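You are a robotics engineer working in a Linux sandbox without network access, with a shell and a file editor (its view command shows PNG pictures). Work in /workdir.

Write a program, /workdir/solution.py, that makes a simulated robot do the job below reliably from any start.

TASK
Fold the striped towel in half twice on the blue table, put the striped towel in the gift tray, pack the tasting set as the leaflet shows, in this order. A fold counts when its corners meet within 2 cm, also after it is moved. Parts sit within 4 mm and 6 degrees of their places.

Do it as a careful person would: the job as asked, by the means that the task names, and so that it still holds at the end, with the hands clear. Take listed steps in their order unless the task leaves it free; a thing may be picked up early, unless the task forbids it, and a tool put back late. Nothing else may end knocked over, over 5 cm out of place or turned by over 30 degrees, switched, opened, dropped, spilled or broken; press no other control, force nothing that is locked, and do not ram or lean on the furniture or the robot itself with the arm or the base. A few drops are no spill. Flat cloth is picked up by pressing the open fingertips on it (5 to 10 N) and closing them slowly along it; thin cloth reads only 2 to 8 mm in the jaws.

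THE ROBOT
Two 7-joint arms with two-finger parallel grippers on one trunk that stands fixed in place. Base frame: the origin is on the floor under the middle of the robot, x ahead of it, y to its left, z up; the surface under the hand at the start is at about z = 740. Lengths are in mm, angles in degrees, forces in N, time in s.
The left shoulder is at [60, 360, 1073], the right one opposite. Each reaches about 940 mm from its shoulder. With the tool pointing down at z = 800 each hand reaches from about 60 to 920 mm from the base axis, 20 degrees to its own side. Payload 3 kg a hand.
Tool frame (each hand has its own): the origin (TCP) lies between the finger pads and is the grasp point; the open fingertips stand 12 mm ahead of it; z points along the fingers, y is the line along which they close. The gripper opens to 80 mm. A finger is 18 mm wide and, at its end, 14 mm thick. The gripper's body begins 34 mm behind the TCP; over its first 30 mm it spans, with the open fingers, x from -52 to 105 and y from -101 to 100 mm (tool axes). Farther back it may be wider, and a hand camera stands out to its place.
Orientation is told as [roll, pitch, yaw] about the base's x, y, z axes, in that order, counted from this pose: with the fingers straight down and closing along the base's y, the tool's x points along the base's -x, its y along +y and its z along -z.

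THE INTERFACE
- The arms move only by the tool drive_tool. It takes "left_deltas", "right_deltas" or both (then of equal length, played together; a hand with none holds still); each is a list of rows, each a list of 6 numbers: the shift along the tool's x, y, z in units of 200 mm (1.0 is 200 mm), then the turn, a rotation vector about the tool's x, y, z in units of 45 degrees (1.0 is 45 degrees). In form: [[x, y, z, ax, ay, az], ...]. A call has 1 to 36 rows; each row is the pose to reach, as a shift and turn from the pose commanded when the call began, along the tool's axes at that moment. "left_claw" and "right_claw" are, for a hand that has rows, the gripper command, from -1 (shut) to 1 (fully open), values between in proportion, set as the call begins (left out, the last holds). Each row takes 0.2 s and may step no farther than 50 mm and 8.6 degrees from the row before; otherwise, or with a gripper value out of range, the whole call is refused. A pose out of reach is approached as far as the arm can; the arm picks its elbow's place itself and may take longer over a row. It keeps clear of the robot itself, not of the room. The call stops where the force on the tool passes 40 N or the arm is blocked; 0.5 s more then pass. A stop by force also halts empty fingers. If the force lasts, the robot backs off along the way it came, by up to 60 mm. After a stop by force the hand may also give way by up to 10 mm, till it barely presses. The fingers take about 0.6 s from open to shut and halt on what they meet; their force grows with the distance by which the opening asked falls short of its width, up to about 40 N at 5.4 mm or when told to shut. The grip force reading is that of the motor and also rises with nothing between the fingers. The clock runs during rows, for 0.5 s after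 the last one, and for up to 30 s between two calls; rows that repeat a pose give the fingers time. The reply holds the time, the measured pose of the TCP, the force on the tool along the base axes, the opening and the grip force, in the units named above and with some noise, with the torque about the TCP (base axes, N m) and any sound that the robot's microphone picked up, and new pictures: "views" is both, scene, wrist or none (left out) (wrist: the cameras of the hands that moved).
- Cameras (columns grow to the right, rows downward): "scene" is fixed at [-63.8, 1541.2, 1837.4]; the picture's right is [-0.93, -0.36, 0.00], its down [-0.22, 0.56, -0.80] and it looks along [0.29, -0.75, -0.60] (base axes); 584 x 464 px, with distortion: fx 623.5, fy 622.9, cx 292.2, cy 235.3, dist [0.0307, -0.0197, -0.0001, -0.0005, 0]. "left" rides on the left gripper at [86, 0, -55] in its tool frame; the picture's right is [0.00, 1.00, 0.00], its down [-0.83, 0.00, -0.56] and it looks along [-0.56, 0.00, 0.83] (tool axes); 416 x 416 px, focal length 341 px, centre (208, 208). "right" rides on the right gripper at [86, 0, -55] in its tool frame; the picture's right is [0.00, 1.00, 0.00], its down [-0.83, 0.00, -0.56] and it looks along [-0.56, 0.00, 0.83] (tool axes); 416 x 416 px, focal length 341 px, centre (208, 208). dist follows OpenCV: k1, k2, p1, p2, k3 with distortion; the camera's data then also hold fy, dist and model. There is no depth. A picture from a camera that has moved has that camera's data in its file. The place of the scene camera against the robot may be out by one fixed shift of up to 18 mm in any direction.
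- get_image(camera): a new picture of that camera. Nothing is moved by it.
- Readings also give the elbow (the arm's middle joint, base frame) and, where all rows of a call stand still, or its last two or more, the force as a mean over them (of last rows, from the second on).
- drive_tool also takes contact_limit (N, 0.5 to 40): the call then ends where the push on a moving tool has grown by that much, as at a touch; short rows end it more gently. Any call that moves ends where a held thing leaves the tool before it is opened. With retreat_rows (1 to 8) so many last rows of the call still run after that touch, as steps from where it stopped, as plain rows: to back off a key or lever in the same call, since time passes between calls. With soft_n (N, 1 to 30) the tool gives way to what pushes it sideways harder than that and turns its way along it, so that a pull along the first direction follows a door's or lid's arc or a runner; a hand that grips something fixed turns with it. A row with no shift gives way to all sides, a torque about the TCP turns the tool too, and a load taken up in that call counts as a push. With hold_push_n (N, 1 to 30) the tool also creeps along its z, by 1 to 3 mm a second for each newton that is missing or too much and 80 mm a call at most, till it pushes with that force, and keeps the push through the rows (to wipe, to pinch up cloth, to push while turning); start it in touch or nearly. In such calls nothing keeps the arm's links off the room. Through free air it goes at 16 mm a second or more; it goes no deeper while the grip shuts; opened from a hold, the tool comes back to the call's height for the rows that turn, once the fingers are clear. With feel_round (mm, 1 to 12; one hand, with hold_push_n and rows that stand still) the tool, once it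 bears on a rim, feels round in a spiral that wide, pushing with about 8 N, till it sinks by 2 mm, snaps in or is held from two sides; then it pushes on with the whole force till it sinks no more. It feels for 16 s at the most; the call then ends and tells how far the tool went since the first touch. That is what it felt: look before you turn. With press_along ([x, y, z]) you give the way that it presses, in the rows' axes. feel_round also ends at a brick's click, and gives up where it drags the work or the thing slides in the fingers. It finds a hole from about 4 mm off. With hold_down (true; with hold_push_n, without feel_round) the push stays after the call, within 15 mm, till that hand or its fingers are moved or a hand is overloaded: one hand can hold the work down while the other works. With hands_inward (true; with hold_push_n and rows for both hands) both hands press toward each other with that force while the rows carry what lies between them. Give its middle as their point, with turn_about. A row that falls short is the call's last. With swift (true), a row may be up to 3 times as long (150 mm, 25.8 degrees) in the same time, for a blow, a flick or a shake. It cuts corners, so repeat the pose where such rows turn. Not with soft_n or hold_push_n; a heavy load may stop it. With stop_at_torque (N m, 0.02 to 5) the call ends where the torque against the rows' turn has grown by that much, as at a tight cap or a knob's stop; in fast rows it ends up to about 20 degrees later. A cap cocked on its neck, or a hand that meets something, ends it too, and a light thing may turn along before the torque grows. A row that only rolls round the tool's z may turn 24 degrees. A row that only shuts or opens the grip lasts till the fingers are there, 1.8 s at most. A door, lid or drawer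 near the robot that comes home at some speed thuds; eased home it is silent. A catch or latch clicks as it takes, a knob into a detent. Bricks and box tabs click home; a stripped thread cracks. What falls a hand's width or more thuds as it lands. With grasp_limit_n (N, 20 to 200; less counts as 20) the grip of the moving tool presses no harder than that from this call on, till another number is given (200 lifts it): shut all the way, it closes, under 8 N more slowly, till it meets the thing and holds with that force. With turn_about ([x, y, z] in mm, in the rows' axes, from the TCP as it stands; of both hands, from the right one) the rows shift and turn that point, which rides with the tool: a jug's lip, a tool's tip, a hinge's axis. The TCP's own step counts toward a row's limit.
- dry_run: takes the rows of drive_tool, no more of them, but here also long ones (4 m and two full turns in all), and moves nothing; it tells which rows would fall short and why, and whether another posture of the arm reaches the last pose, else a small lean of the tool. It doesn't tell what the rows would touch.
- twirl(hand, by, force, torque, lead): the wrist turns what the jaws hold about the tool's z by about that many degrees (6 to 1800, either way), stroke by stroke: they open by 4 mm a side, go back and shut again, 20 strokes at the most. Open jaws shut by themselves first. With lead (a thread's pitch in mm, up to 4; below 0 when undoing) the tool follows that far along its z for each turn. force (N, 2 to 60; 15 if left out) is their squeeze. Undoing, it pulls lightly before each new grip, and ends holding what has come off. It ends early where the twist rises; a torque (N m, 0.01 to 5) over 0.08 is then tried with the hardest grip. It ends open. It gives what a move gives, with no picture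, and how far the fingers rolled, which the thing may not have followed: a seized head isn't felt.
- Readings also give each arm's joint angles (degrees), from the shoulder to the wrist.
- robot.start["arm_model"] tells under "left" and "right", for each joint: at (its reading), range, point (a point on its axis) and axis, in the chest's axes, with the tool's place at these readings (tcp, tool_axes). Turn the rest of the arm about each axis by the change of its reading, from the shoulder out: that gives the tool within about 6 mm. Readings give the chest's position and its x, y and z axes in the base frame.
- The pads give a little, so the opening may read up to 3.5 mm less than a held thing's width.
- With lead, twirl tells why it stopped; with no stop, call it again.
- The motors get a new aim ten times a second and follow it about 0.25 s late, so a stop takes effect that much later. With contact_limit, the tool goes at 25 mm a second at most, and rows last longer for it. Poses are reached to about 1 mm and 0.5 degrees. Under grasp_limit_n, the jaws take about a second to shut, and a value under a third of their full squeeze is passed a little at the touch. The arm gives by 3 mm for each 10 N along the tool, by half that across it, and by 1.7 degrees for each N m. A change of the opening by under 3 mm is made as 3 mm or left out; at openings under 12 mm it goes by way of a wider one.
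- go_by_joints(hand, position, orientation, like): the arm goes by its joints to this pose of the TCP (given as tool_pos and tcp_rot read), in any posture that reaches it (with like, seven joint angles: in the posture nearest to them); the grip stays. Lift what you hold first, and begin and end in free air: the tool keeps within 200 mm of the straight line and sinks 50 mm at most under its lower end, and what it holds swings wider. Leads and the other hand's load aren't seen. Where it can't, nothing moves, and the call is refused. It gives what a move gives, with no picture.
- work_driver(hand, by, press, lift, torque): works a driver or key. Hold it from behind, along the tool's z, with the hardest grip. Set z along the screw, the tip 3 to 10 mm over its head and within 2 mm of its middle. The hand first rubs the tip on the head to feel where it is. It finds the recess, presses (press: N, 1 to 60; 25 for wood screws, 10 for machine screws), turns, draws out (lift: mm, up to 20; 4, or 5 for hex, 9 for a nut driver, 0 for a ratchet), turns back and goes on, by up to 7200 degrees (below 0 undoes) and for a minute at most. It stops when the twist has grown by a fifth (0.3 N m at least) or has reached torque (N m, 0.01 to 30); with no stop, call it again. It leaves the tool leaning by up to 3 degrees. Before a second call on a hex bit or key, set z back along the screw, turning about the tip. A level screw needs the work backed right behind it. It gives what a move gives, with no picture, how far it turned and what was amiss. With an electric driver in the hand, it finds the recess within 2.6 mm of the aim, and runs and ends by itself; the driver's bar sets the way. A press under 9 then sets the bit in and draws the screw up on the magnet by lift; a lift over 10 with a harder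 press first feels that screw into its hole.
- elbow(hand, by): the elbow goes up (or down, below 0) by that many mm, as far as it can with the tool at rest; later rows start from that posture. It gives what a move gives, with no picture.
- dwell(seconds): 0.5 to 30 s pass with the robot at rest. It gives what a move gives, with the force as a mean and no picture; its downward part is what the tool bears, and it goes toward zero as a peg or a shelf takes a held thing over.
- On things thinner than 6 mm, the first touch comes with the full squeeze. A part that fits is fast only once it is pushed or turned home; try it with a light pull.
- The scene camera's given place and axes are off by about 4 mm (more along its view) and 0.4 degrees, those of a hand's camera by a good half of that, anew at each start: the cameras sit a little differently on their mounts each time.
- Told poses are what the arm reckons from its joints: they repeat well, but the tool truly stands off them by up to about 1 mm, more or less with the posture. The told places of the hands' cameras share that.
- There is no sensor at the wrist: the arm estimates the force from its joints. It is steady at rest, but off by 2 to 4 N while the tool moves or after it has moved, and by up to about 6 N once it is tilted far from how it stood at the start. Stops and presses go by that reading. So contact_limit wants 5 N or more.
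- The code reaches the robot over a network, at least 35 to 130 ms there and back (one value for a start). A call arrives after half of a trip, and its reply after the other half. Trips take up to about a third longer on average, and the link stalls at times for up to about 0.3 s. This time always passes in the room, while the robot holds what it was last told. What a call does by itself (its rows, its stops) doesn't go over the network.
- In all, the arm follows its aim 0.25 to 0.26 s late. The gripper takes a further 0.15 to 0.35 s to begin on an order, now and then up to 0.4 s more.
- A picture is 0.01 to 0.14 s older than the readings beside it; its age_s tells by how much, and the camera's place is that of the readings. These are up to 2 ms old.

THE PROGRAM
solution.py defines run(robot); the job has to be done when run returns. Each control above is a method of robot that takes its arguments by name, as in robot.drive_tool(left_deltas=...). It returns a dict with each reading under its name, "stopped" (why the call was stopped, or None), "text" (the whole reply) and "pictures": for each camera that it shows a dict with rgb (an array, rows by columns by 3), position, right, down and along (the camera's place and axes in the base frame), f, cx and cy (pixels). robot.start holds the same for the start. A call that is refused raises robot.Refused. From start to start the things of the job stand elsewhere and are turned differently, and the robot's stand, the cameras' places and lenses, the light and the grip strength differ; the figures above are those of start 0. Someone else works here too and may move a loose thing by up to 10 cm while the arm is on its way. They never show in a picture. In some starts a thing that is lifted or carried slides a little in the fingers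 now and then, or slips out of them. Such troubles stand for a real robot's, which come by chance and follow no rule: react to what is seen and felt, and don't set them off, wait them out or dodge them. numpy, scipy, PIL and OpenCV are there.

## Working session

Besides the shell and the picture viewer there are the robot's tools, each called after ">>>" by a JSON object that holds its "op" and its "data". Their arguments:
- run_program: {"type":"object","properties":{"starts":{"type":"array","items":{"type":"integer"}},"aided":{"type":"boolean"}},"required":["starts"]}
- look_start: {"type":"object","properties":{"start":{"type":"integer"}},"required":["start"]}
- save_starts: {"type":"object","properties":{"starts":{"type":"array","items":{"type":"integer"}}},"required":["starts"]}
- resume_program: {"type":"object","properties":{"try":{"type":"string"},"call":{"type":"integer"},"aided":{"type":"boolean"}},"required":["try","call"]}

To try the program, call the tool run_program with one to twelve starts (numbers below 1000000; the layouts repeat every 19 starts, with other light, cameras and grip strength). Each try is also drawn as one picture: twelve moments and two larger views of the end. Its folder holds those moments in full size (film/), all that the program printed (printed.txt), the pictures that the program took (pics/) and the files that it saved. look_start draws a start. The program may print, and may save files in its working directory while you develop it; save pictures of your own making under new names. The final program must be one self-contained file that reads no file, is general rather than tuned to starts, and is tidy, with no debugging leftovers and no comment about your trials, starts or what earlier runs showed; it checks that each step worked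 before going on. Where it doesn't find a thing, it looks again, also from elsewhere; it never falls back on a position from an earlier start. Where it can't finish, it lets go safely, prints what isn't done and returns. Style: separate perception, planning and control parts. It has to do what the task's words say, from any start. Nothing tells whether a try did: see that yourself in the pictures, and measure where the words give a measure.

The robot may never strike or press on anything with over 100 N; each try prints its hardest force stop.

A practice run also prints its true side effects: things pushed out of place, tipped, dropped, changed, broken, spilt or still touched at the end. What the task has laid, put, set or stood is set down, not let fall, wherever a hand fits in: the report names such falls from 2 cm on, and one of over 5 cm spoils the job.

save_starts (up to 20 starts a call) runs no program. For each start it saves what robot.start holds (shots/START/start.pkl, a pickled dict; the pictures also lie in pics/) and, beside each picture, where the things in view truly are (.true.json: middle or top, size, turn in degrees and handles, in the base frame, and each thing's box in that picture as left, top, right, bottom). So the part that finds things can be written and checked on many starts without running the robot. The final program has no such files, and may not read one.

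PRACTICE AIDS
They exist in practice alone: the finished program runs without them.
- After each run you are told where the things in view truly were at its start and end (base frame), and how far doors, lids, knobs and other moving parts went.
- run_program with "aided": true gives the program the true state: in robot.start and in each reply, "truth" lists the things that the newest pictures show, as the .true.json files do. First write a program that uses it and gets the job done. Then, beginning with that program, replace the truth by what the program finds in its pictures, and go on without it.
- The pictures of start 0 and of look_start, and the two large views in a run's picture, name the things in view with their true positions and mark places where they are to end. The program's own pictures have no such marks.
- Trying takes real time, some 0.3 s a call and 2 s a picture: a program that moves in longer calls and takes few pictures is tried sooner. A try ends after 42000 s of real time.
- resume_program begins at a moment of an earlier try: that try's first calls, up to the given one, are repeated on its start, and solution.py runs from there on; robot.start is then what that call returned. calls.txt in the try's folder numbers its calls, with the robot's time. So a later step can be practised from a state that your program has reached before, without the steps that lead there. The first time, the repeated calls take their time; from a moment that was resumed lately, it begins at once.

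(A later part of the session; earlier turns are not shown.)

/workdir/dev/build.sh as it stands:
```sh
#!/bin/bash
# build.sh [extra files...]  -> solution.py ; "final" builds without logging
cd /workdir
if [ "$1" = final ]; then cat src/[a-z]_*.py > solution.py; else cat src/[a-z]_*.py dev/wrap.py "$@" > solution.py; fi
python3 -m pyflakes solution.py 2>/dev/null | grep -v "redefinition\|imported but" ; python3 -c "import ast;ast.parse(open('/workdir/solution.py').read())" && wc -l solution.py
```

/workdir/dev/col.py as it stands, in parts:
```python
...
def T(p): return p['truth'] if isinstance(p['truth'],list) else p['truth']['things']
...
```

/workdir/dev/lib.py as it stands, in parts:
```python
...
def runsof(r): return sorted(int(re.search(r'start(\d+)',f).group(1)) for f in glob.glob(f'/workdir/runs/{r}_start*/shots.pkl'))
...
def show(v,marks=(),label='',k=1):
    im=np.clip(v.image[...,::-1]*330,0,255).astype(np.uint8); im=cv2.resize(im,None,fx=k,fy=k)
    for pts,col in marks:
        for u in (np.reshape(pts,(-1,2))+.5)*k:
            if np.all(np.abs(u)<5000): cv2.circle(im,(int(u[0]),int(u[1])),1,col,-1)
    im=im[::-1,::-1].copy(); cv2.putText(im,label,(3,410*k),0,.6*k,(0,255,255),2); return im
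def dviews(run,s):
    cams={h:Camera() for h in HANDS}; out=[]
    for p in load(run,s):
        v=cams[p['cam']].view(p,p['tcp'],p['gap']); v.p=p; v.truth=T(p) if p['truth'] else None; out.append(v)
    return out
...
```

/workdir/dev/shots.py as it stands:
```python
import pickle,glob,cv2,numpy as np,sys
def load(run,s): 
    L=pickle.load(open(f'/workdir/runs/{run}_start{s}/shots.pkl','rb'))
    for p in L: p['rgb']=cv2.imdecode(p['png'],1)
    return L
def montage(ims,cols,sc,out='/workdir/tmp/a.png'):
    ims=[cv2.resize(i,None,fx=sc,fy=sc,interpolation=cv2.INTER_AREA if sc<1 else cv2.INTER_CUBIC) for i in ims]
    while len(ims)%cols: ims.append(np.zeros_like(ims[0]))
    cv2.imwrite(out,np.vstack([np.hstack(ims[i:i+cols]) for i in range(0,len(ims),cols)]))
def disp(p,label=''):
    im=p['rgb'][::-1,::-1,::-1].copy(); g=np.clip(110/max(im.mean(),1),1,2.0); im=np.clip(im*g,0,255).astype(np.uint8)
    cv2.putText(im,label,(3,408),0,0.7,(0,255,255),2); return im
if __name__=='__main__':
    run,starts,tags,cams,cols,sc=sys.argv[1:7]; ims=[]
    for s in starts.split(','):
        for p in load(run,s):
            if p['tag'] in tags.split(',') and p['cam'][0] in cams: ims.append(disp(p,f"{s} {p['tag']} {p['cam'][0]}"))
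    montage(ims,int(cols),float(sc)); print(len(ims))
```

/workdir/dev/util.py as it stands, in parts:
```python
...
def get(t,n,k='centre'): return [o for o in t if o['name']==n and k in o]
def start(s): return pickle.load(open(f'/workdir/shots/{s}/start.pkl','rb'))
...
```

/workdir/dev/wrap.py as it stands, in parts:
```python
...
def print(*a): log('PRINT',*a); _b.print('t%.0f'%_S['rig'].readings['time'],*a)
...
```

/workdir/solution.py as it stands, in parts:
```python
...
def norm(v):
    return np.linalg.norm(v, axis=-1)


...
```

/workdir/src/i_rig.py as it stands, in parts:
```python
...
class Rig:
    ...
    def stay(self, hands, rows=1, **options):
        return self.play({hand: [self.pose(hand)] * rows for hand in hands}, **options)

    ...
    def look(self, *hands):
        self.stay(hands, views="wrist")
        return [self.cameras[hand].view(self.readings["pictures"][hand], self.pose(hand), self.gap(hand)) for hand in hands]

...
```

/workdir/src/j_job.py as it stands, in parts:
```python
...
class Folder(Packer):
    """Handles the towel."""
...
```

>>> {"op": "run_program", "data": {"starts": [0,1,3,11,6,7,15,16,2,4,5,9], "aided": true}}

```text
start 0: the program ran to its end; ended at 137 s after 59 calls; force stops 0; side effects: none; picture: runs/028_start0/film.png
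truly, at the start (base frame, mm): striped towel middle [460.0, 10.0, 741.0], its own corners [[311.0, 206.0, 741.0], [313.0, -188.0, 742.0], [610.0, -187.0, 741.0], [608.0, 208.0, 741.0]], 98% lying open; blue table top [590.0, 10.0, 740.0], turned -90.0 degrees; gift tray top [540.0, -321.0, 745.0], turned 102.0 degrees; gift tray middle [506.0, -328.0, 752.0], turned 102.0 degrees; tea caddy middle [565.0, 345.0, 772.0], turned -120.0 degrees; tea caddy middle [402.0, 289.0, 772.0], turned -98.0 degrees; tasting cup middle [651.0, 464.0, 765.0], turned -124.0 degrees; cup infuser middle [612.0, 256.0, 760.0], turned 102.0 degrees; cup lid middle [485.0, 499.0, 752.0], turned 132.0 degrees; caddy lid middle [407.0, 363.0, 749.0], turned -93.0 degrees; caddy lid middle [309.0, 261.0, 749.0], turned -114.0 degrees; samples carton middle [825.0, -430.0, 805.0], turned -93.0 degrees; leaflet middle [809.0, 57.0, 873.0], turned -92.0 degrees
truly, at the end (base frame, mm): striped towel middle [535.0, -331.0, 754.0], its own corners [[443.0, -258.0, 749.0], [442.0, -268.0, 755.0], [441.0, -258.0, 746.0], [444.0, -257.0, 748.0]], 21% lying open; blue table top [590.0, 10.0, 740.0], turned -90.0 degrees; gift tray top [540.0, -321.0, 745.0], turned 102.0 degrees; gift tray middle [506.0, -328.0, 752.0], turned 102.0 degrees; tea caddy middle [565.0, 345.0, 772.0], turned -120.0 degrees; tea caddy middle [402.0, 289.0, 772.0], turned -98.0 degrees; tasting cup middle [651.0, 464.0, 765.0], turned -124.0 degrees; cup infuser middle [612.0, 256.0, 760.0], turned 102.0 degrees; cup lid middle [485.0, 499.0, 752.0], turned 132.0 degrees; caddy lid middle [407.0, 363.0, 749.0], turned -93.0 degrees; caddy lid middle [309.0, 261.0, 749.0], turned -114.0 degrees; samples carton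 middle [825.0, -430.0, 805.0], turned -93.0 degrees

start 1: the program ran to its end; ended at 270 s after 143 calls; force stops 1, the hardest at 40 N; side effects: none; picture: runs/028_start1/film.png
truly, at the start (base frame, mm): striped towel middle [460.0, -140.0, 741.0], its own corners [[311.0, 56.0, 741.0], [313.0, -338.0, 742.0], [610.0, -337.0, 741.0], [608.0, 58.0, 741.0]], 98% lying open; blue table top [590.0, -140.0, 740.0], turned -90.0 degrees; gift tray top [569.0, -482.0, 745.0], turned 96.0 degrees; gift tray middle [535.0, -485.0, 752.0], turned 96.0 degrees; tea caddy middle [594.0, 139.0, 772.0], turned -131.0 degrees; tea caddy middle [678.0, 169.0, 772.0], turned 79.0 degrees; tasting cup middle [502.0, 146.0, 765.0], turned 145.0 degrees; cup infuser middle [336.0, 120.0, 760.0], turned 87.0 degrees; cup lid middle [479.0, 307.0, 752.0], turned 155.0 degrees; caddy lid middle [410.0, 215.0, 749.0], turned -90.0 degrees; caddy lid middle [417.0, 137.0, 749.0], turned -88.0 degrees; leaflet middle [814.0, -119.0, 873.0], turned -91.0 degrees; samples carton middle [825.0, -580.0, 805.0], turned -93.0 degrees
truly, at the end (base frame, mm): striped towel middle [562.0, -474.0, 749.0], its own corners [[470.0, -399.0, 750.0], [469.0, -407.0, 754.0], [466.0, -399.0, 746.0], [466.0, -399.0, 748.0]], 25% lying open; blue table top [590.0, -140.0, 740.0], turned -90.0 degrees; gift tray top [569.0, -482.0, 745.0], turned 96.0 degrees; gift tray middle [535.0, -485.0, 752.0], turned 96.0 degrees; tea caddy middle [582.0, 222.0, 772.0], turned -133.0 degrees; tea caddy middle [708.0, 239.0, 772.0], turned 86.0 degrees; tasting cup middle [618.0, 330.0, 765.0], turned 168.0 degrees; cup infuser middle [421.0, 401.0, 760.0], turned 135.0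 degrees; cup lid middle [479.0, 307.0, 752.0], turned 155.0 degrees; caddy lid middle [410.0, 215.0, 749.0], turned -90.0 degrees; caddy lid middle [726.0, 347.0, 749.0], turned -15.0 degrees; samples carton middle [825.0, -580.0, 805.0], turned -93.0 degrees; gummed tape dispenser feed button middle [589.0, 705.0, 885.0], slid to -0.0 (shut 0.0, open 4.0)
truly, parts that move: gummed tape dispenser feed button slides from 0 (shut) to 4 (open) mm: -0 at the start, -0 to -0 on the way, -0 at the end; gummed tape dispenser power switch turns from 0 (shut) to 70 (open) degrees: 70 at the start, 70 to 70 on the way, 70 at the end
t78 Trying again: stopped in row 2 (left hand): the held thing left the tool.
t90 Trying again: the red lid is not where it should be.

start 3: the program ran to its end; ended at 179 s after 86 calls; force stops 0; side effects: none; picture: runs/028_start3/film.png
truly, at the start (base frame, mm): striped towel middle [510.0, -90.0, 741.0], its own corners [[361.0, 106.0, 741.0], [363.0, -288.0, 742.0], [660.0, -287.0, 741.0], [658.0, 108.0, 741.0]], 98% lying open; blue table top [640.0, -90.0, 740.0], turned -90.0 degrees; gift tray top [531.0, -505.0, 745.0], turned -107.0 degrees; gift tray middle [563.0, -515.0, 752.0], turned -107.0 degrees; tea caddy middle [681.0, 223.0, 772.0], turned 96.0 degrees; tea caddy middle [605.0, 367.0, 772.0], turned 143.0 degrees; tasting cup middle [552.0, 183.0, 765.0], turned 32.0 degrees; cup infuser middle [382.0, 297.0, 760.0], turned 85.0 degrees; cup lid middle [706.0, 382.0, 752.0], turned 126.0 degrees; caddy lid middle [506.0, 289.0, 749.0], turned -94.0 degrees; caddy lid middle [466.0, 153.0, 749.0], turned -107.0 degrees; leaflet middle [861.0, -34.0, 873.0], turned -89.0 degrees
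truly, at the end (base frame, mm): striped towel middle [527.0, -510.0, 750.0], its own corners [[471.0, -404.0, 750.0], [469.0, -410.0, 754.0], [468.0, -406.0, 746.0], [468.0, -404.0, 748.0]], 25% lying open; blue table top [640.0, -90.0, 740.0], turned -90.0 degrees; gift tray top [531.0, -505.0, 745.0], turned -107.0 degrees; gift tray middle [563.0, -515.0, 752.0], turned -107.0 degrees; tea caddy middle [681.0, 223.0, 772.0], turned 96.0 degrees; tea caddy middle [605.0, 367.0, 772.0], turned 143.0 degrees; tasting cup middle [582.0, 205.0, 765.0], turned 35.0 degrees; cup infuser middle [382.0, 297.0, 760.0], turned 85.0 degrees; cup lid middle [706.0, 382.0, 752.0], turned 126.0 degrees; caddy lid middle [506.0, 289.0, 749.0], turned -94.0 degrees; caddy lid middle [435.0, 201.0, 749.0], turned -122.0 degrees; samples carton middle [875.0, -530.0, 805.0], turned -93.0 degrees

start 11: the program ran to its end; ended at 154 s after 68 calls; force stops 0; side effects: none; picture: runs/028_start11/film.png
truly, at the start (base frame, mm): striped towel middle [450.0, 78.0, 741.0], its own corners [[311.0, 282.0, 741.0], [293.0, -112.0, 742.0], [589.0, -126.0, 741.0], [608.0, 268.0, 741.0]], 99% lying open; blue table top [590.0, 60.0, 740.0], turned -90.0 degrees; gift tray top [465.0, -369.0, 745.0], turned 44.0 degrees; gift tray middle [441.0, -345.0, 752.0], turned 44.0 degrees; tea caddy middle [546.0, 452.0, 772.0], turned 1.0 degrees; tea caddy middle [662.0, 378.0, 772.0], turned 50.0 degrees; tasting cup middle [488.0, 353.0, 765.0], turned -84.0 degrees; cup infuser middle [306.0, 402.0, 760.0], turned -2.0 degrees; cup lid middle [645.0, 553.0, 752.0], turned 75.0 degrees; caddy lid middle [389.0, 412.0, 749.0], turned -80.0 degrees; caddy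 lid middle [394.0, 333.0, 749.0], turned -91.0 degrees; leaflet middle [797.0, 105.0, 873.0], turned -84.0 degrees
truly, at the end (base frame, mm): striped towel middle [472.0, -370.0, 750.0], its own corners [[490.0, -255.0, 762.0], [484.0, -257.0, 759.0], [489.0, -253.0, 753.0], [489.0, -254.0, 758.0]], 25% lying open; blue table top [590.0, 60.0, 740.0], turned -90.0 degrees; gift tray top [465.0, -369.0, 745.0], turned 44.0 degrees; gift tray middle [441.0, -345.0, 752.0], turned 44.0 degrees; tea caddy middle [546.0, 452.0, 772.0], turned 1.0 degrees; tea caddy middle [662.0, 378.0, 772.0], turned 50.0 degrees; tasting cup middle [488.0, 353.0, 765.0], turned -84.0 degrees; cup infuser middle [306.0, 402.0, 760.0], turned -2.0 degrees; cup lid middle [645.0, 553.0, 752.0], turned 75.0 degrees; caddy lid middle [389.0, 412.0, 749.0], turned -80.0 degrees; caddy lid middle [394.0, 333.0, 749.0], turned -91.0 degrees; samples carton middle [825.0, -380.0, 805.0], turned -93.0 degrees

start 6: the program ran to its end; ended at 156 s after 74 calls; force stops 0; side effects: none; picture: runs/028_start6/film.png
truly, at the start (base frame, mm): striped towel middle [550.0, -78.0, 741.0], its own corners [[409.0, 124.0, 741.0], [396.0, -270.0, 742.0], [692.0, -281.0, 741.0], [706.0, 114.0, 741.0]], 99% lying open; blue table top [690.0, -90.0, 740.0], turned -90.0 degrees; gift tray top [614.0, -442.0, 745.0], turned 175.0 degrees; gift tray middle [611.0, -476.0, 752.0], turned 175.0 degrees; tea caddy middle [688.0, 318.0, 772.0], turned 148.0 degrees; tea caddy middle [731.0, 169.0, 772.0], turned 85.0 degrees; tasting cup middle [617.0, 225.0, 765.0], turned 20.0 degrees; cup infuser middle [558.0, 390.0, 760.0], turned -173.0 degrees; cup lid middle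 [779.0, 264.0, 752.0], turned -161.0 degrees; caddy lid middle [514.0, 283.0, 749.0], turned -107.0 degrees; caddy lid middle [525.0, 194.0, 749.0], turned -95.0 degrees
truly, at the end (base frame, mm): striped towel middle [612.0, -425.0, 749.0], its own corners [[691.0, -335.0, 751.0], [685.0, -336.0, 754.0], [693.0, -336.0, 746.0], [694.0, -336.0, 748.0]], 26% lying open; blue table top [690.0, -90.0, 740.0], turned -90.0 degrees; gift tray top [614.0, -442.0, 745.0], turned 175.0 degrees; gift tray middle [611.0, -476.0, 752.0], turned 175.0 degrees; tea caddy middle [688.0, 318.0, 772.0], turned 148.0 degrees; tea caddy middle [779.0, 385.0, 772.0], turned 103.0 degrees; tasting cup middle [617.0, 225.0, 765.0], turned 20.0 degrees; cup infuser middle [558.0, 390.0, 760.0], turned -173.0 degrees; cup lid middle [779.0, 264.0, 752.0], turned -161.0 degrees; caddy lid middle [514.0, 283.0, 749.0], turned -107.0 degrees; caddy lid middle [525.0, 194.0, 749.0], turned -95.0 degrees; samples carton middle [925.0, -530.0, 805.0], turned -93.0 degrees

start 7: the program ran to its end; ended at 132 s after 61 calls; force stops 0; side effects: none; picture: runs/028_start7/film.png
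truly, at the start (base frame, mm): striped towel middle [510.0, -40.0, 741.0], its own corners [[361.0, 156.0, 741.0], [363.0, -238.0, 742.0], [660.0, -237.0, 741.0], [658.0, 158.0, 741.0]], 98% lying open; blue table top [640.0, -40.0, 740.0], turned -90.0 degrees; gift tray top [487.0, -449.0, 745.0], turned -3.0 degrees; gift tray middle [489.0, -415.0, 752.0], turned -3.0 degrees; tea caddy middle [756.0, 238.0, 772.0], turned 131.0 degrees; tea caddy middle [406.0, 446.0, 772.0], turned 97.0 degrees; tasting cup middle [369.0, 287.0, 765.0], turned -177.0 degrees; cup infuser middle [614.0, 253.0, 760.0], turned 91.0 degrees; cup lid middle [839.0, 297.0, 752.0], turned -2.0 degrees; caddy lid middle [505.0, 349.0, 749.0], turned -94.0 degrees; caddy lid middle [455.0, 197.0, 749.0], turned -71.0 degrees; leaflet middle [857.0, -83.0, 873.0], turned -86.0 degrees; samples carton middle [875.0, -480.0, 805.0], turned -93.0 degrees
truly, at the end (base frame, mm): striped towel middle [488.0, -439.0, 749.0], its own corners [[566.0, -347.0, 750.0], [558.0, -347.0, 753.0], [566.0, -347.0, 746.0], [565.0, -348.0, 748.0]], 25% lying open; blue table top [640.0, -40.0, 740.0], turned -90.0 degrees; gift tray top [487.0, -449.0, 745.0], turned -3.0 degrees; gift tray middle [489.0, -415.0, 752.0], turned -3.0 degrees; tea caddy middle [756.0, 238.0, 772.0], turned 131.0 degrees; tea caddy middle [406.0, 446.0, 772.0], turned 97.0 degrees; tasting cup middle [369.0, 287.0, 765.0], turned -177.0 degrees; cup infuser middle [614.0, 253.0, 760.0], turned 91.0 degrees; cup lid middle [839.0, 297.0, 752.0], turned -2.0 degrees; caddy lid middle [505.0, 349.0, 749.0], turned -94.0 degrees; caddy lid middle [455.0, 197.0, 749.0], turned -71.0 degrees

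start 15: the program ran to its end; ended at 337 s after 161 calls; force stops 0; side effects: none; picture: runs/028_start15/film.png
truly, at the start (base frame, mm): striped towel middle [456.0, -152.0, 741.0], its own corners [[308.0, 45.0, 741.0], [308.0, -349.0, 742.0], [605.0, -350.0, 741.0], [605.0, 45.0, 741.0]], 100% lying open; blue table top [590.0, -140.0, 740.0], turned -90.0 degrees; gift tray top [448.0, -540.0, 745.0], turned -79.0 degrees; gift tray middle [481.0, -534.0, 752.0], turned -79.0 degrees; tea caddy middle [497.0, 151.0, 772.0], turned -3.0 degrees; tea caddy middle [291.0, 104.0, 772.0], turned -24.0 degrees; tasting cup middle [584.0, 169.0, 765.0], turned 28.0 degrees; cup infuser middle [653.0, -71.0, 760.0], turned -9.0 degrees; cup lid middle [328.0, 199.0, 752.0], turned 78.0 degrees; caddy lid middle [405.0, 247.0, 749.0], turned -86.0 degrees; caddy lid middle [380.0, 121.0, 749.0], turned -94.0 degrees; leaflet middle [811.0, -120.0, 873.0], turned -87.0 degrees; samples carton middle [825.0, -580.0, 805.0], turned -93.0 degrees
truly, at the end (base frame, mm): striped towel middle [443.0, -536.0, 749.0], its own corners [[338.0, -476.0, 749.0], [339.0, -486.0, 755.0], [337.0, -478.0, 746.0], [337.0, -478.0, 748.0]], 25% lying open; blue table top [590.0, -140.0, 740.0], turned -90.0 degrees; gift tray top [448.0, -540.0, 745.0], turned -79.0 degrees; gift tray middle [481.0, -534.0, 752.0], turned -79.0 degrees; tea caddy middle [527.0, 276.0, 772.0], turned 13.0 degrees; tea caddy middle [420.0, 366.0, 772.0], turned 24.0 degrees; tasting cup middle [618.0, 204.0, 765.0], turned 33.0 degrees; cup infuser middle [725.0, 240.0, 760.0], turned -33.0 degrees; cup lid middle [328.0, 199.0, 752.0], turned 78.0 degrees; caddy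 lid middle [405.0, 247.0, 749.0], turned -86.0 degrees; caddy lid middle [546.0, 384.0, 749.0], turned -84.0 degrees
t50 Trying again: stopped in row 4 (left hand): the held thing left the tool.
t131 Trying again: the infuser is not where it should be.

start 16: the program ran to its end; ended at 133 s after 60 calls; force stops 0; side effects: none; picture: runs/028_start16/film.png
truly, at the start (base frame, mm): striped towel middle [438.0, -27.0, 741.0], its own corners [[288.0, 169.0, 741.0], [292.0, -225.0, 742.0], [589.0, -223.0, 741.0], [585.0, 172.0, 741.0]], 100% lying open; gift tray top [476.0, -427.0, 745.0], turned -79.0 degrees; gift tray middle [509.0, -420.0, 752.0], turned -79.0 degrees; tea caddy middle [664.0, 404.0, 772.0], turned -32.0 degrees; tea caddy middle [489.0, 216.0, 772.0], turned -43.0 degrees; tasting cup middle [673.0, 236.0, 765.0], turned -51.0 degrees; cup infuser middle [528.0, 385.0, 760.0], turned 48.0 degrees; cup lid middle [404.0, 392.0, 752.0], turned -111.0 degrees; caddy lid middle [462.0, 305.0, 749.0], turned -88.0 degrees; caddy lid middle [342.0, 279.0, 749.0], turned -124.0 degrees; leaflet middle [819.0, -40.0, 873.0], turned -90.0 degrees
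truly, at the end (base frame, mm): striped towel middle [468.0, -432.0, 749.0], its own corners [[358.0, -381.0, 749.0], [361.0, -388.0, 753.0], [358.0, -384.0, 746.0], [357.0, -383.0, 748.0]], 25% lying open; blue table top [590.0, -40.0, 740.0], turned -90.0 degrees; gift tray top [476.0, -427.0, 745.0], turned -79.0 degrees; gift tray middle [509.0, -420.0, 752.0], turned -79.0 degrees; tea caddy middle [664.0, 404.0, 772.0], turned -32.0 degrees; tea caddy middle [489.0, 216.0, 772.0], turned -43.0 degrees; tasting cup middle [673.0, 236.0, 765.0], turned -51.0 degrees; cup infuser middle [528.0, 385.0, 760.0], turned 48.0 degrees; cup lid middle [404.0, 392.0, 752.0], turned -111.0 degrees; caddy lid middle [462.0, 305.0, 749.0], turned -88.0 degrees; caddy lid middle [342.0, 279.0, 749.0], turned -124.0 degrees; samples carton middle [825.0, -480.0, 805.0], turned -93.0 degrees

start 2: the program ran to its end; ended at 162 s after 73 calls; force stops 0; side effects: none; picture: runs/028_start2/film.png
truly, at the start (base frame, mm): striped towel middle [543.0, 77.0, 741.0], its own corners [[394.0, 273.0, 741.0], [397.0, -121.0, 742.0], [693.0, -119.0, 741.0], [690.0, 275.0, 741.0]], 98% lying open; blue table top [690.0, 60.0, 740.0], turned -90.0 degrees; gift tray top [589.0, -308.0, 745.0], turned 82.0 degrees; gift tray middle [555.0, -304.0, 752.0], turned 82.0 degrees; tea caddy middle [617.0, 555.0, 772.0], turned 28.0 degrees; tea caddy middle [761.0, 228.0, 772.0], turned 46.0 degrees; tasting cup middle [635.0, 384.0, 765.0], turned 33.0 degrees; cup infuser middle [739.0, 389.0, 760.0], turned -13.0 degrees; cup lid middle [530.0, 530.0, 752.0], turned -148.0 degrees; caddy lid middle [540.0, 430.0, 749.0], turned -70.0 degrees; caddy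 lid middle [517.0, 330.0, 749.0], turned -98.0 degrees; leaflet middle [921.0, 46.0, 873.0], turned -89.0 degrees
truly, at the end (base frame, mm): striped towel middle [593.0, -311.0, 750.0], its own corners [[510.0, -227.0, 750.0], [511.0, -237.0, 754.0], [505.0, -227.0, 746.0], [506.0, -226.0, 748.0]], 24% lying open; blue table top [690.0, 60.0, 740.0], turned -90.0 degrees; gift tray top [589.0, -308.0, 745.0], turned 82.0 degrees; gift tray middle [555.0, -304.0, 752.0], turned 82.0 degrees; tea caddy middle [617.0, 555.0, 772.0], turned 28.0 degrees; tea caddy middle [763.0, 510.0, 772.0], turned 48.0 degrees; tasting cup middle [635.0, 384.0, 765.0], turned 33.0 degrees; cup infuser middle [739.0, 389.0, 760.0], turned -13.0 degrees; cup lid middle [530.0, 530.0, 752.0], turned -148.0 degrees; caddy lid middle [540.0, 430.0, 749.0], turned -70.0 degrees; caddy lid middle [517.0, 330.0, 749.0], turned -98.0 degrees; samples carton middle [925.0, -380.0, 805.0], turned -93.0 degrees

start 4: the program ran to its end; ended at 198 s after 96 calls; force stops 0; side effects: none; picture: runs/028_start4/film.png
truly, at the start (base frame, mm): striped towel middle [505.0, -68.0, 741.0], its own corners [[346.0, 121.0, 741.0], [368.0, -273.0, 742.0], [664.0, -257.0, 741.0], [643.0, 135.0, 744.0]], 100% lying open; blue table top [690.0, -90.0, 740.0], turned -90.0 degrees; gift tray top [621.0, -470.0, 745.0], turned 68.0 degrees; gift tray middle [590.0, -457.0, 752.0], turned 68.0 degrees; tea caddy middle [648.0, 157.0, 772.0], turned -125.0 degrees; tea caddy middle [741.0, 320.0, 772.0], turned 109.0 degrees; tasting cup middle [838.0, 192.0, 765.0], turned 115.0 degrees; cup infuser middle [656.0, 290.0, 760.0], turned -70.0 degrees; cup lid middle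 [568.0, 437.0, 752.0], turned -112.0 degrees; caddy lid middle [508.0, 283.0, 749.0], turned -110.0 degrees; caddy lid middle [522.0, 174.0, 749.0], turned -105.0 degrees; leaflet middle [905.0, -95.0, 873.0], turned -90.0 degrees
truly, at the end (base frame, mm): striped towel middle [632.0, -472.0, 751.0], its own corners [[600.0, -355.0, 748.0], [591.0, -368.0, 755.0], [581.0, -363.0, 746.0], [578.0, -368.0, 748.0]], 25% lying open; blue table top [690.0, -90.0, 740.0], turned -90.0 degrees; gift tray top [621.0, -470.0, 745.0], turned 68.0 degrees; gift tray middle [590.0, -457.0, 752.0], turned 68.0 degrees; tea caddy middle [690.0, 420.0, 772.0], turned -100.0 degrees; tea caddy middle [741.0, 320.0, 772.0], turned 109.0 degrees; tasting cup middle [838.0, 192.0, 765.0], turned 115.0 degrees; cup infuser middle [656.0, 290.0, 760.0], turned -70.0 degrees; caddy lid middle [508.0, 283.0, 749.0], turned -110.0 degrees; caddy lid middle [421.0, 204.0, 749.0], turned -106.0 degrees; samples carton middle [925.0, -530.0, 805.0], turned -93.0 degrees
truly, parts that move: gummed tape dispenser feed button slides from 0 (shut) to 4 (open) mm: -0 at the start, -0 to -0 on the way, -0 at the end

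start 5: the program ran to its end; ended at 176 s after 78 calls; force stops 0; side effects: none; picture: runs/028_start5/film.png
truly, at the start (base frame, mm): striped towel middle [474.0, 38.0, 741.0], its own corners [[324.0, 233.0, 741.0], [329.0, -161.0, 742.0], [625.0, -158.0, 741.0], [620.0, 237.0, 741.0]], 100% lying open; blue table top [590.0, 10.0, 740.0], turned -90.0 degrees; gift tray top [464.0, -413.0, 745.0], turned 13.0 degrees; gift tray middle [456.0, -379.0, 752.0], turned 13.0 degrees; tea caddy middle [704.0, 325.0, 772.0], turned 44.0 degrees; tea caddy middle [341.0, 479.0, 772.0], turned 10.0 degrees; tasting cup middle [553.0, 326.0, 765.0], turned -46.0 degrees; cup infuser middle [634.0, 477.0, 760.0], turned -109.0 degrees; cup lid middle [517.0, 471.0, 752.0], turned 14.0 degrees; caddy lid middle [438.0, 369.0, 749.0], turned -83.0 degrees; caddy lid middle [405.0, 253.0, 749.0], turned -80.0 degrees; samples carton middle [825.0, -430.0, 805.0], turned -93.0 degrees; leaflet middle [773.0, -5.0, 873.0], turned -89.0 degrees
truly, at the end (base frame, mm): striped towel middle [466.0, -420.0, 749.0], its own corners [[526.0, -318.0, 749.0], [517.0, -320.0, 754.0], [523.0, -313.0, 746.0], [524.0, -314.0, 748.0]], 25% lying open; blue table top [590.0, 10.0, 740.0], turned -90.0 degrees; gift tray top [464.0, -413.0, 745.0], turned 13.0 degrees; gift tray middle [456.0, -379.0, 752.0], turned 13.0 degrees; tea caddy middle [704.0, 325.0, 772.0], turned 44.0 degrees; tea caddy middle [341.0, 479.0, 772.0], turned 10.0 degrees; tasting cup middle [553.0, 326.0, 765.0], turned -46.0 degrees; cup infuser middle [634.0, 477.0, 760.0], turned -109.0 degrees; cup lid middle [517.0, 471.0, 752.0], turned 14.0 degrees; caddy lid middle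 [438.0, 369.0, 749.0], turned -83.0 degrees; caddy lid middle [438.0, 546.0, 749.0], turned -35.0 degrees
truly, parts that move: gummed tape dispenser feed button slides from 0 (shut) to 4 (open) mm: -0 at the start, -0 to -0 on the way, -0 at the end; gummed tape dispenser power switch turns from 0 (shut) to 70 (open) degrees: 70 at the start, 70 to 70 on the way, 70 at the end

start 9: the program ran to its end; ended at 142 s after 61 calls; force stops 1, the hardest at 40 N; side effects: none; picture: runs/028_start9/film.png
truly, at the start (base frame, mm): striped towel middle [510.0, 10.0, 741.0], its own corners [[361.0, 206.0, 741.0], [363.0, -188.0, 742.0], [660.0, -187.0, 741.0], [658.0, 208.0, 741.0]], 98% lying open; blue table top [640.0, 10.0, 740.0], turned -90.0 degrees; gift tray top [538.0, -367.0, 745.0], turned -87.0 degrees; gift tray middle [572.0, -365.0, 752.0], turned -87.0 degrees; tea caddy middle [562.0, 301.0, 772.0], turned 159.0 degrees; tea caddy middle [667.0, 430.0, 772.0], turned 61.0 degrees; tasting cup middle [654.0, 307.0, 765.0], turned 111.0 degrees; cup infuser middle [372.0, 396.0, 760.0], turned 171.0 degrees; cup lid middle [535.0, 427.0, 752.0], turned 172.0 degrees; caddy lid middle [450.0, 398.0, 749.0], turned -87.0 degrees; caddy lid middle [423.0, 310.0, 749.0], turned -94.0 degrees; leaflet middle [813.0, 10.0, 873.0], turned -100.0 degrees
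truly, at the end (base frame, mm): striped towel middle [528.0, -376.0, 750.0], its own corners [[425.0, -315.0, 749.0], [427.0, -324.0, 754.0], [418.0, -320.0, 746.0], [420.0, -317.0, 747.0]], 25% lying open; blue table top [640.0, 10.0, 740.0], turned -90.0 degrees; gift tray top [514.0, -370.0, 745.0], turned -86.0 degrees; gift tray middle [548.0, -368.0, 752.0], turned -86.0 degrees; tea caddy middle [562.0, 301.0, 772.0], turned 159.0 degrees; tea caddy middle [667.0, 430.0, 772.0], turned 61.0 degrees; tasting cup middle [654.0, 307.0, 765.0], turned 111.0 degrees; cup infuser middle [372.0, 396.0, 760.0], turned 171.0 degrees; cup lid middle [535.0, 427.0, 752.0], turned 172.0 degrees; caddy lid middle [450.0, 398.0, 749.0], turned -87.0 degrees; caddy lid middle [423.0, 310.0, 749.0], turned -94.0 degrees; samples carton middle [875.0, -430.0, 805.0], turned -93.0 degrees
```

```bash
cd /workdir; python3 dev/cloth.py 028; for s in 1 9; do echo == $s; grep -B3 -A2 -i "  ! .*\(force\|blocked\|40\)" runs/028_start$s/log.txt | grep -v "held thing" | cut -c1-380 | head -24; done; echo; grep -v "  \. " runs/028_start4/log.txt | cut -c1-250 | sed -n 4,40p
```

```text
028 0 before [[1, 3], [-9, 5], [-1, 3]] all 14 | gap ['4.6'] turn 102 after [[0, -2], [-10, 1], [0, -3]] all 13
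028 1 before [[1, 2], [-8, 5], [-1, 3]] all 12 | gap ['4.1'] turn 96 after [[0, -4], [-8, -2], [0, 0]] all 12
028 2 before [[1, 4], [-4, 5], [0, 4]] all 12 | gap ['4.9'] turn 83 after [[1, -5], [-9, -7], [1, -1]] all 14
028 3 before [[2, 1], [-3, 2], [0, 3]] all 9 | gap ['8.3'] turn 73 after [[3, -2], [-4, -2], [2, 1]] all 9
028 4 before [[17, -2], [5, 0], [-7, 2]] all 25 | gap ['3.7'] turn 68 after [[15, -15], [-1, -11], [-6, 1]] all 26
028 5 before [[2, 0], [-5, 1], [0, 2]] all 12 | gap ['6.4'] turn 13 after [[2, -6], [-7, -5], [1, -1]] all 12
028 6 before [[-3, 6], [-8, 7], [0, 5]] all 14 | gap ['3.1'] turn -5 after [[-2, 1], [-8, -1], [1, 0]] all 11
028 7 before [[0, 2], [-7, 5], [0, 3]] all 13 | gap ['3.4'] turn -3 after [[0, 0], [-8, 0], [-1, -1]] all 11
028 9 before [[1, 2], [-7, 4], [0, 3]] all 12 | gap ['4.6'] turn 93 after [[5, -7], [-4, -9], [3, -2]] all 13
028 11 before [[1, 3], [-7, 6], [0, 4]] all 13 | gap ['6.0'] turn 44 after [[-1, -2], [-6, 1], [-1, -1]] all 9
028 15 before [[2, 1], [-7, 3], [0, 3]] all 12 | gap ['3.2'] turn 101 after [[2, -1], [-8, 0], [0, 0]] all 12
028 16 before [[2, 5], [-4, 7], [0, 3]] all 11 | gap ['3.6'] turn 102 after [[3, -1], [-5, -2], [1, 1]] all 9
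== 1
 71.8 #44   confirm red lid [416.  137.5   0. ] tilt 0.0 sc 0.96 moved 5.1 TRUE caddy lid d[1.0, -0.5, 0.0] tilt 0 
 73.6 #46   confirm red lid [416.2 137.9   0. ] tilt 0.0 sc 0.96 moved 0.4 TRUE caddy lid d[0.8, -0.9, 0.0] tilt 0 
 76.1 #48   feel False z 15.3 off [0.1, -0.5, 0.3] F [-0.8, 1.1, 0.6] j35 [1, -3] 
 77.3 #49   ! stopped in row 1 (left hand): the force on the tool passed its limit at 40 N (the readings [] [([416.4, 137.4, 755.3], [29, 22, 1, 149, -3, 8, 1])] ['stay', 'pick', 'move_aside', 'keep_at']
 77.3 #49 > set_down left [420.0, 402.0, 740.0]
== 9
107.0 #46 > lay_in_tray
111.5 #48   straighten ('left', [-7, -37, 0, 152, 0, 65, 0]) 
122.3 #54 pinch ('right', 4.6 TRUE [[578, 80, 744], [568, 79, 750], [577, 78, 741], [577, 81, 743]] pairs 12 4 all 13
129.9 #56   ! stopped in row 1 (right hand): the force on the tool passed its limit at 40 N (the reading [] [([614.8, -419.2, 764.5], [-21, 34, 11, 125, -48, 14, -111])] ['stay']
138.4 #59   straighten ('right', [-7, -37, 0, 152, 0, 65, 0]) 
141.8 #61   share_in_tray 1.00 TRUE [[425, -315, 749], [427, -324, 754], [418, -320, 746], [420, -317, 747]] pairs 10 4 all 13 

 13.3 #8   find_tray Tray(middle=array([ 469.6, -407.7]), row=67.69172665003694) 
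 13.3 #8   find_parts cup lid [568 438] 0.80; infuser [657 290] 0.76; red caddy [742 322] 0.74; cup [840 194] 0.70; green lid [508 282] 0.69; red lid [523 174] 0.66; green caddy [650 158] 0.64 (4.7s)
 13.3 #8   survey (Table(edge=336.73612170838106, right=-687.0, left=510.0), [array([ 0.2, -0.9, -0.1]), array([-0.7,  0.3, -0.6])], [4, 4]) (7.1s)
 13.3 #8 > pick green caddy (left yaw -39 pitch 0 cost 0)
 23.1 #10   confirm green caddy [648.  156.9   0. ] tilt 0.0 sc 0.90 moved 2.6 TRUE tea caddy d[0.0, 0.1, 0.0] tilt 0 
 25.1 #12   confirm green caddy [648.2 157.7   0. ] tilt 0.0 sc 0.86 moved 0.8 TRUE tea caddy d[-0.2, -0.7, 0.0] tilt 0 
 28.2 #14   feel False z 50.2 off [-0.5, -0.3, 0.2] F [0.0, 0.8, 0.1] j35 [-4, 5] 
 43.0 #21 > set_down left [690.0, 420.0, 740.0]
 49.7 #24   measure_held green caddy [689.8 420.3  21.6] tilt 0.1 sc 0.75 moved [-0.0, 0.2, 0.1] TRUE tea caddy d[0.2, -0.2, 0.4] tilt 0 
 52.4 #25   feel True z 49.9 off [0.3, 0.4, 4.6] F [0.5, 0.3, 0.9] j35 [-12, 13] 
 54.8 #27 > pick red lid (left yaw -42 pitch 0 cost 0)
 58.6 #29   confirm red lid [521.3 173.6   0. ] tilt 0.0 sc 0.96 moved 1.7 TRUE caddy lid d[0.7, 0.4, 0.0] tilt 0 
 60.8 #31   confirm red lid [521.7 174.    0. ] tilt 0.0 sc 1.00 moved 0.5 TRUE caddy lid d[0.3, -0.0, 0.0] tilt 0 
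 63.6 #33   feel False z 14.8 off [-0.2, 0.3, -0.2] F [0.1, -1.3, 0.5] j35 [-3, 5] 
 65.5 #34 > set_down left [420.0, 204.0, 740.0]
 68.1 #36   measure_held red lid [419.6 203.7  22.3] tilt 0.2 sc 0.81 moved [0.1, 0.0, -0.3] TRUE caddy lid d[0.3, 0.2, -0.3] tilt 0 
 70.7 #37   feel True z 15.1 off [0.8, 0.4, 5.2] F [-0.1, -0.2, 1.0] j35 [0, 5] 
 73.1 #39 > fold_once
 76.3 #41   find_cloth [[348.1, 129.4], [365.8, -264.4], [663.4, -250.2], [644.4, 131.2]] sides [297.1 388.1] TRUE [[348, 128, 741], [371, -267, 742], [667, -252, 741], [641, 130, 741]] pairs 396 383 all 496 
 85.9 #46   pinch ('right', 2.4, [35, 23, 5, 148, -16, 8, 54]) 
 94.1 #50   pinch ('left', 2.4, [36, 55, -1, 80, 2, 43, 35]) 
112.3 #57   find_cloth [[373.2, 64.4], [371.5, -133.5], [668.3, -137.9], [676.4, 56.8]] sides [300.1 196.4] TRUE [[373, 61, 743], [378, 58, 741], [676, 54, 742], [668, 56, 742]] pairs 6 8 all 303 
112.3 #57 > fold_again
126.6 #64   find_cloth [[339.1, 63.6], [339.1, -133.2], [616.6, -137.1], [621.4, 57.3]] sides [279.9 195.6] TRUE [[320, 62, 735], [325, 59, 734], [621, 55, 742], [614, 57, 742]] pairs 6 7 all 301 
159.3 #79   find_cloth [[482.4, 62.5], [479.1, -137.6], [631.9, -138.9], [637.9, 58.5]] sides [154.1 198.8] TRUE [[640, 54, 746], [628, 56, 750], [623, 56, 741], [616, 58, 742]] pairs 13 7 all 25 
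159.3 #79 > lay_in_tray
163.3 #81   straighten ('right', [-6, -38, 0, 152, 0, 65, 0]) 
167.2 #83   straighten ('left', [-7, -38, 0, 153, 0, 65, 0]) 
178.0 #89 pinch ('right', 3.7 TRUE [[637, 43, 741], [622, 43, 748], [617, 46, 741], [610, 48, 742]] pairs 17 7 all 27
194.6 #94   straighten ('right', [-7, -37, 0, 152, 0, 65, 0]) 
197.9 #96   share_in_tray 1.00 TRUE [[600, -355, 748], [591, -368, 755], [581, -363, 746], [578, -368, 748]] pairs 17 6 all 26 
197.9 #96 END
```

```bash
cd /workdir; python3 - <<'E'
exec(open('/workdir/dev/lib.py').read())
for p in load('028',9):
    t=T(p) if p['truth'] else []
    print(p['call'],round(p['time']),p['cam'],[(o.get('centre') or o.get('top')) for o in t if 'tray' in o['name']], end=' | ')
V=[]
for s in (0,1,6,7,9):
    vs=dviews('028',s); V+=[show(v,label=str(s)) for v in vs[-3:]]
import cv2
rows=[np.hstack([V[3*i+k] for i in range(5)]) for k in range(3)]
cv2.imwrite('/workdir/tmp/a.png',cv2.resize(np.vstack(rows),None,fx=.75,fy=.75,interpolation=cv2.INTER_AREA))
E
grep -n "" runs/028_start9/calls.txt | sed -n 53,58p | cut -c1-300;  sed -n 48,51p runs/028_start1/calls.txt | cut -c1-300; grep -A3 "#49 > set_down" runs/028_start1/log.txt | cut -c1-300
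```

```text
2 3 right [[538.0, -367.0, 745.0], [572.0, -365.0, 752.0]] | 2 3 left [[538.0, -367.0, 745.0], [572.0, -365.0, 752.0]] | 4 6 right [[538.0, -367.0, 745.0], [572.0, -365.0, 752.0]] | 4 6 left [[538.0, -367.0, 745.0], [572.0, -365.0, 752.0]] | 6 11 right [[538.0, -367.0, 745.0], [572.0, -365.0, 752.0]] | 6 11 left [[538.0, -367.0, 745.0], [572.0, -365.0, 752.0]] | 8 20 right [[538.0, -367.0, 745.0], [572.0, -365.0, 752.0]] | 8 20 left [[538.0, -367.0, 745.0], [572.0, -365.0, 752.0]] | 24 60 right [[538.0, -367.0, 745.0], [572.0, -365.0, 752.0]] | 24 60 left [[538.0, -367.0, 745.0], [572.0, -365.0, 752.0]] | 31 75 right [[538.0, -367.0, 745.0], [572.0, -365.0, 752.0]] | 31 75 left [[538.0, -367.0, 745.0], [572.0, -365.0, 752.0]] | 46 107 right [[538.0, -367.0, 745.0], [572.0, -365.0, 752.0]] | 46 107 left [[538.0, -367.0, 745.0], [572.0, -365.0, 752.0]] | 52 118 right [[538.0, -367.0, 745.0], [572.0, -365.0, 752.0]] | 54 122 right [[538.0, -367.0, 745.0], [572.0, -365.0, 752.0]] | 61 142 right [[514.0, -370.0, 745.0], [548.0, -368.0, 752.0]] | 53:53 121.5 s drive_tool
54:54 122.3 s drive_tool
55:55 128.0 s drive_tool
56:56 129.9 s drive_tool
57:57 131.2 s drive_tool
58:58 137.0 s drive_tool
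48 76.1 s drive_tool
49 77.3 s drive_tool
50 78.2 s drive_tool
51 79.8 s drive_tool
 77.3 #49 > set_down left [420.0, 402.0, 740.0]
 78.2 #50   ! stopped in row 2 (left hand): the held thing left the tool; the commanded pose is now the  [] [([416.2, 141.8, 789.8], [28, 16, 2, 151, -2, 12, 0])] ['move', 'travel', 'set_down', 'move_aside']
 78.2 #50 PRINT Trying again: stopped in row 2 (left hand): the held thing left the tool.
 78.2 #50 > free_hands
```

View /workdir/tmp/a.png

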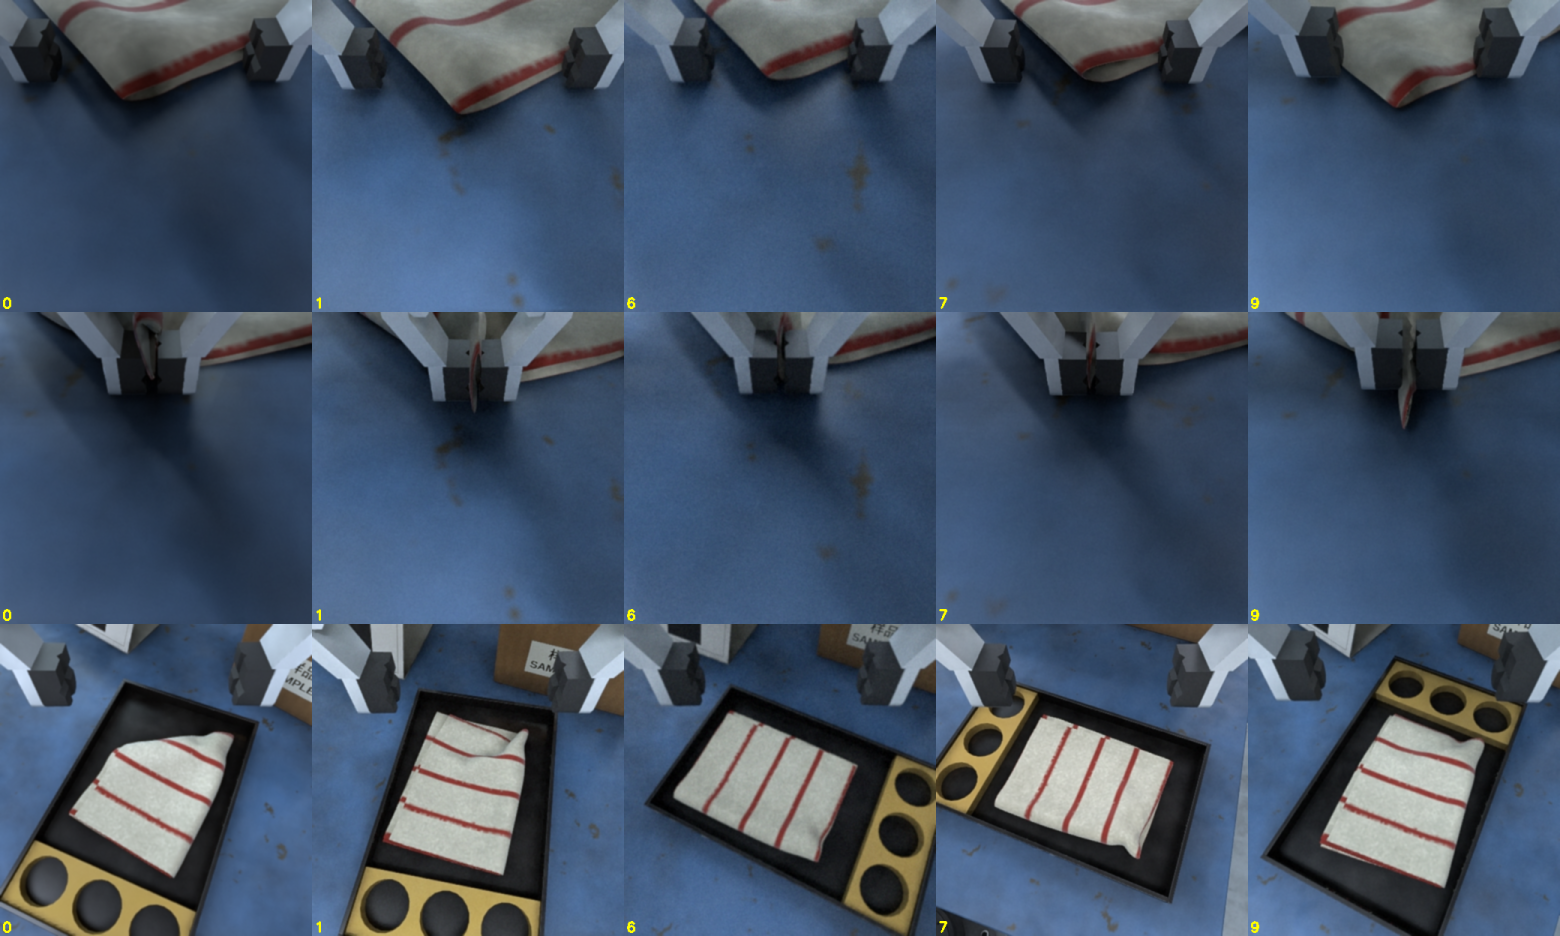

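```bash
cd /workdir; python3 - <<'E'
exec(open('/workdir/dev/lib.py').read())
for r in ['%03d'%k for k in range(14,29)]:
  for s in runsof(r):
    last=None; out=[]
    try: L=load(r,s)
    except Exception: continue
    for p in L:
        t=T(p) if p.get('truth') else []
        c=[o.get('centre') for o in t if 'tray' in o['name'] and o.get('centre')]
        if not c: continue
        c=np.array(c[-1])
        if last is not None and norm(c-last[0])>2.5: out.append((last[1],p.get('call'),p['tag'],(c-last[0]).tolist()))
        last=(c,p.get('call'))
    if out: print(r,s,out)
E
grep -c "not where" runs/02[348]_start*/printed.txt | grep -v ":0"; grep -h "not where\|left the tool" runs/02[348]_start*/printed.txt | cut -c1-100; grep -l -i "hang" dev/*.py runs/*/solution.py | tr '\n' ' ' | cut -c1-600
```

```text
020 0 [(None, None, 'lidB_done', [0.0, 1.0, 85.0]), (None, None, 'lidB_pressed', [-4.0, 6.0, -85.0])]
020 2 [(None, None, 'cadB_done', [1.0, -3.0, 0.0]), (None, None, 'lidB_done', [0.0, -3.0, 0.0])]
020 5 [(None, None, 'lidB_pressed', [0.0, 4.0, 0.0])]
020 7 [(None, None, 'cadA_done', [13.0, 0.0, 0.0]), (None, None, 'lidA_done', [4.0, -1.0, 0.0]), (None, None, 'clid_done', [-3.0, 3.0, 0.0])]
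020 8 [(None, None, 'cup_done', [4.0, -5.0, 0.0]), (None, None, 'cadA_done', [-3.0, 2.0, 0.0]), (None, None, 'lidA_done', [0.0, 3.0, 0.0])]
020 9 [(None, None, 'cadB_done', [4.0, 7.0, 0.0])]
020 12 [(None, None, 'cadA_done', [-8.0, -1.0, 0.0]), (None, None, 'cadB_done', [5.0, -3.0, 0.0]), (None, None, 'lidB_done', [-4.0, -1.0, 0.0])]
020 13 [(None, None, 'lidA_done', [4.0, -1.0, 0.0])]
020 18 [(None, None, 'cup_done', [8.0, 1.0, 0.0]), (None, None, 'cadA_done', [-11.0, 4.0, 0.0]), (None, None, 'cadB_done', [-1.0, -5.0, 0.0])]
028 9 [(54, 61, 'watch', [-24.0, -3.0, 0.0])]
runs/023_start0/printed.txt:1
runs/023_start1/printed.txt:2
runs/023_start3/printed.txt:1
runs/023_start4/printed.txt:1
runs/024_start10/printed.txt:1
runs/024_start12/printed.txt:1
runs/024_start7/printed.txt:1
runs/024_start9/printed.txt:1
runs/028_start1/printed.txt:1
runs/028_start15/printed.txt:1
t184 Trying again: the green caddy is not where it should be.
t96 Trying again: the infuser is not where it should be.
t294 Trying again: the green caddy is not where it should be.
t276 Trying again: the red caddy is not where it should be.
t44 Trying again: the red lid is not where it should be.
t314 Trying again: the cup is not where it should be.
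t364 Trying again: stopped in row 10 (left hand): the held thing left the tool.
t170 Trying again: the green caddy is not where it should be.
t205 Trying again: stopped in row 6 (right hand): the held thing left the tool.
t518 Trying again: stopped in row 6 (right hand): the held thing left the tool.
t49 Trying again: stopped in row 4 (left hand): the held thing left the tool.
t440 Trying again: stopped in row 17 (right hand): the held thing left the tool.
t193 Trying again: stopped in row 15 (left hand): the held thing left the tool.
t140 Trying again: the green caddy is not where it should be.
t463 Trying again: the infuser is not where it should be.
t78 Trying again: stopped in row 2 (left hand): the held thing left the tool.
t90 Trying again: the red lid is not where it should be.
t50 Trying again: stopped in row 4 (left hand): the held thing left the tool.
t131 Trying again: the infuser is not where it should be.
dev/c1.py dev/c2.py dev/c3.py dev/c4.py dev/c5.py dev/c6.py dev/e10.py dev/e11.py dev/e12.py dev/e13.py dev/e14.py dev/e7.py dev/e8.py dev/e9.py runs/011_start103/solution.py runs/011_start27/solution.py runs/011_start46/solution.py runs/011_start65/solution.py runs/011_start8/solution.py runs/011_start84/solution.py runs/012_start0/solution.py runs/012_start114/solution.py runs/012_start19/solution.py runs/012_start38/solution.py runs/012_start57/solution.py runs/012_start76/solution.py runs/012_start95/solution.py runs/013_start57/solution.py runs/014_start0/solution.py runs/014_start114/sol
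```

```bash
cd /workdir; cat > dev/x_txt.py <<'E'
def _run(robot):
    w=Folder(robot); rig=w.rig; t=robot.start['time']
    def tr(R): return [(o['name'],o.get('centre')) for o in (R['truth']['things'] if isinstance(R['truth'],dict) else R['truth']) if 'tray' in o['name']]
    if t>100:
        print(robot.start['right_wrist_force'],robot.start['right_tool_pos'])
        rig.stay(['right'],views='both'); print(tr(rig.readings))
        rig.stay(['right'],jaws=36,views='both'); print(rig.readings['text'][:900]); print(tr(rig.readings))
    else:
        rig.look('left'); rig.stay(['left'],jaws=0,grasp_limit_n=25,views='wrist'); print(rig.readings['text'][:900])
E
dev/build.sh dev/x_txt.py; sed -n 1,200p dev/e14.py | grep -n -i "hang" | head; grep -n -i "hang" dev/c6.py dev/e1[0-3].py | head -20
```

```text
1605 solution.py
13:    hanglay(b,g,R,-u,148,{h:g[h]-u*80 for h in H},21,'f2')
20:        hanglay(b,g,R,u*sg,122,{h:g[h]+u*(30 if sg>0 else 0) for h in H},24,'c')
dev/c6.py:10:def hanglay(b,g,R,u,L,land,zr,tag):
dev/c6.py:13:    b.go(**{h:[b.rel(h,Z*60),b.rel(h,Z*(L+15)),P(h,L+67,L+25)] for h in H},step=25,hold=3,tag=tag+'hang'); tw(b,'hang %s'%[b.gap(h) for h in H])
dev/c6.py:22:    hanglay(b,g,{h:rpy(0,0,0) for h in H},-Y,197,{'right':np.array([xe+ins,yc-98,0]),'left':np.array([xe+ins+D,yc-98,0])},19,'f1')
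dev/e10.py:13:    b.go(right=[([E+30,yg,860],lean('right',10)),([E+70,yg,945],lean('right',0))],step=20,hold=2,views='wrist'); tw(b,'hang')
dev/e11.py:19:    b.go(right=[([E+35,yg,860],lean('right',10)),([E+70,yg,945],lean('right',0))],step=20,hold=2,views='wrist'); tw(b,'hang')
dev/e12.py:21:    b.go(right=[([E+35,yg,860],lean('right',10)),([E+70,yg,945],lean('right',0))],step=20,hold=2,tag='hang4'); tw(b,'hang')
dev/e13.py:24:    b.go(right=[(p+[10,0,70],lean('right',0)),(p+[60,0,140],lean('right',0)),(p+[70,0,200],lean('right',0))],step=20,hold=2,tag='hang4'); spread(b,'hang %s'%b.gap('right'))
```

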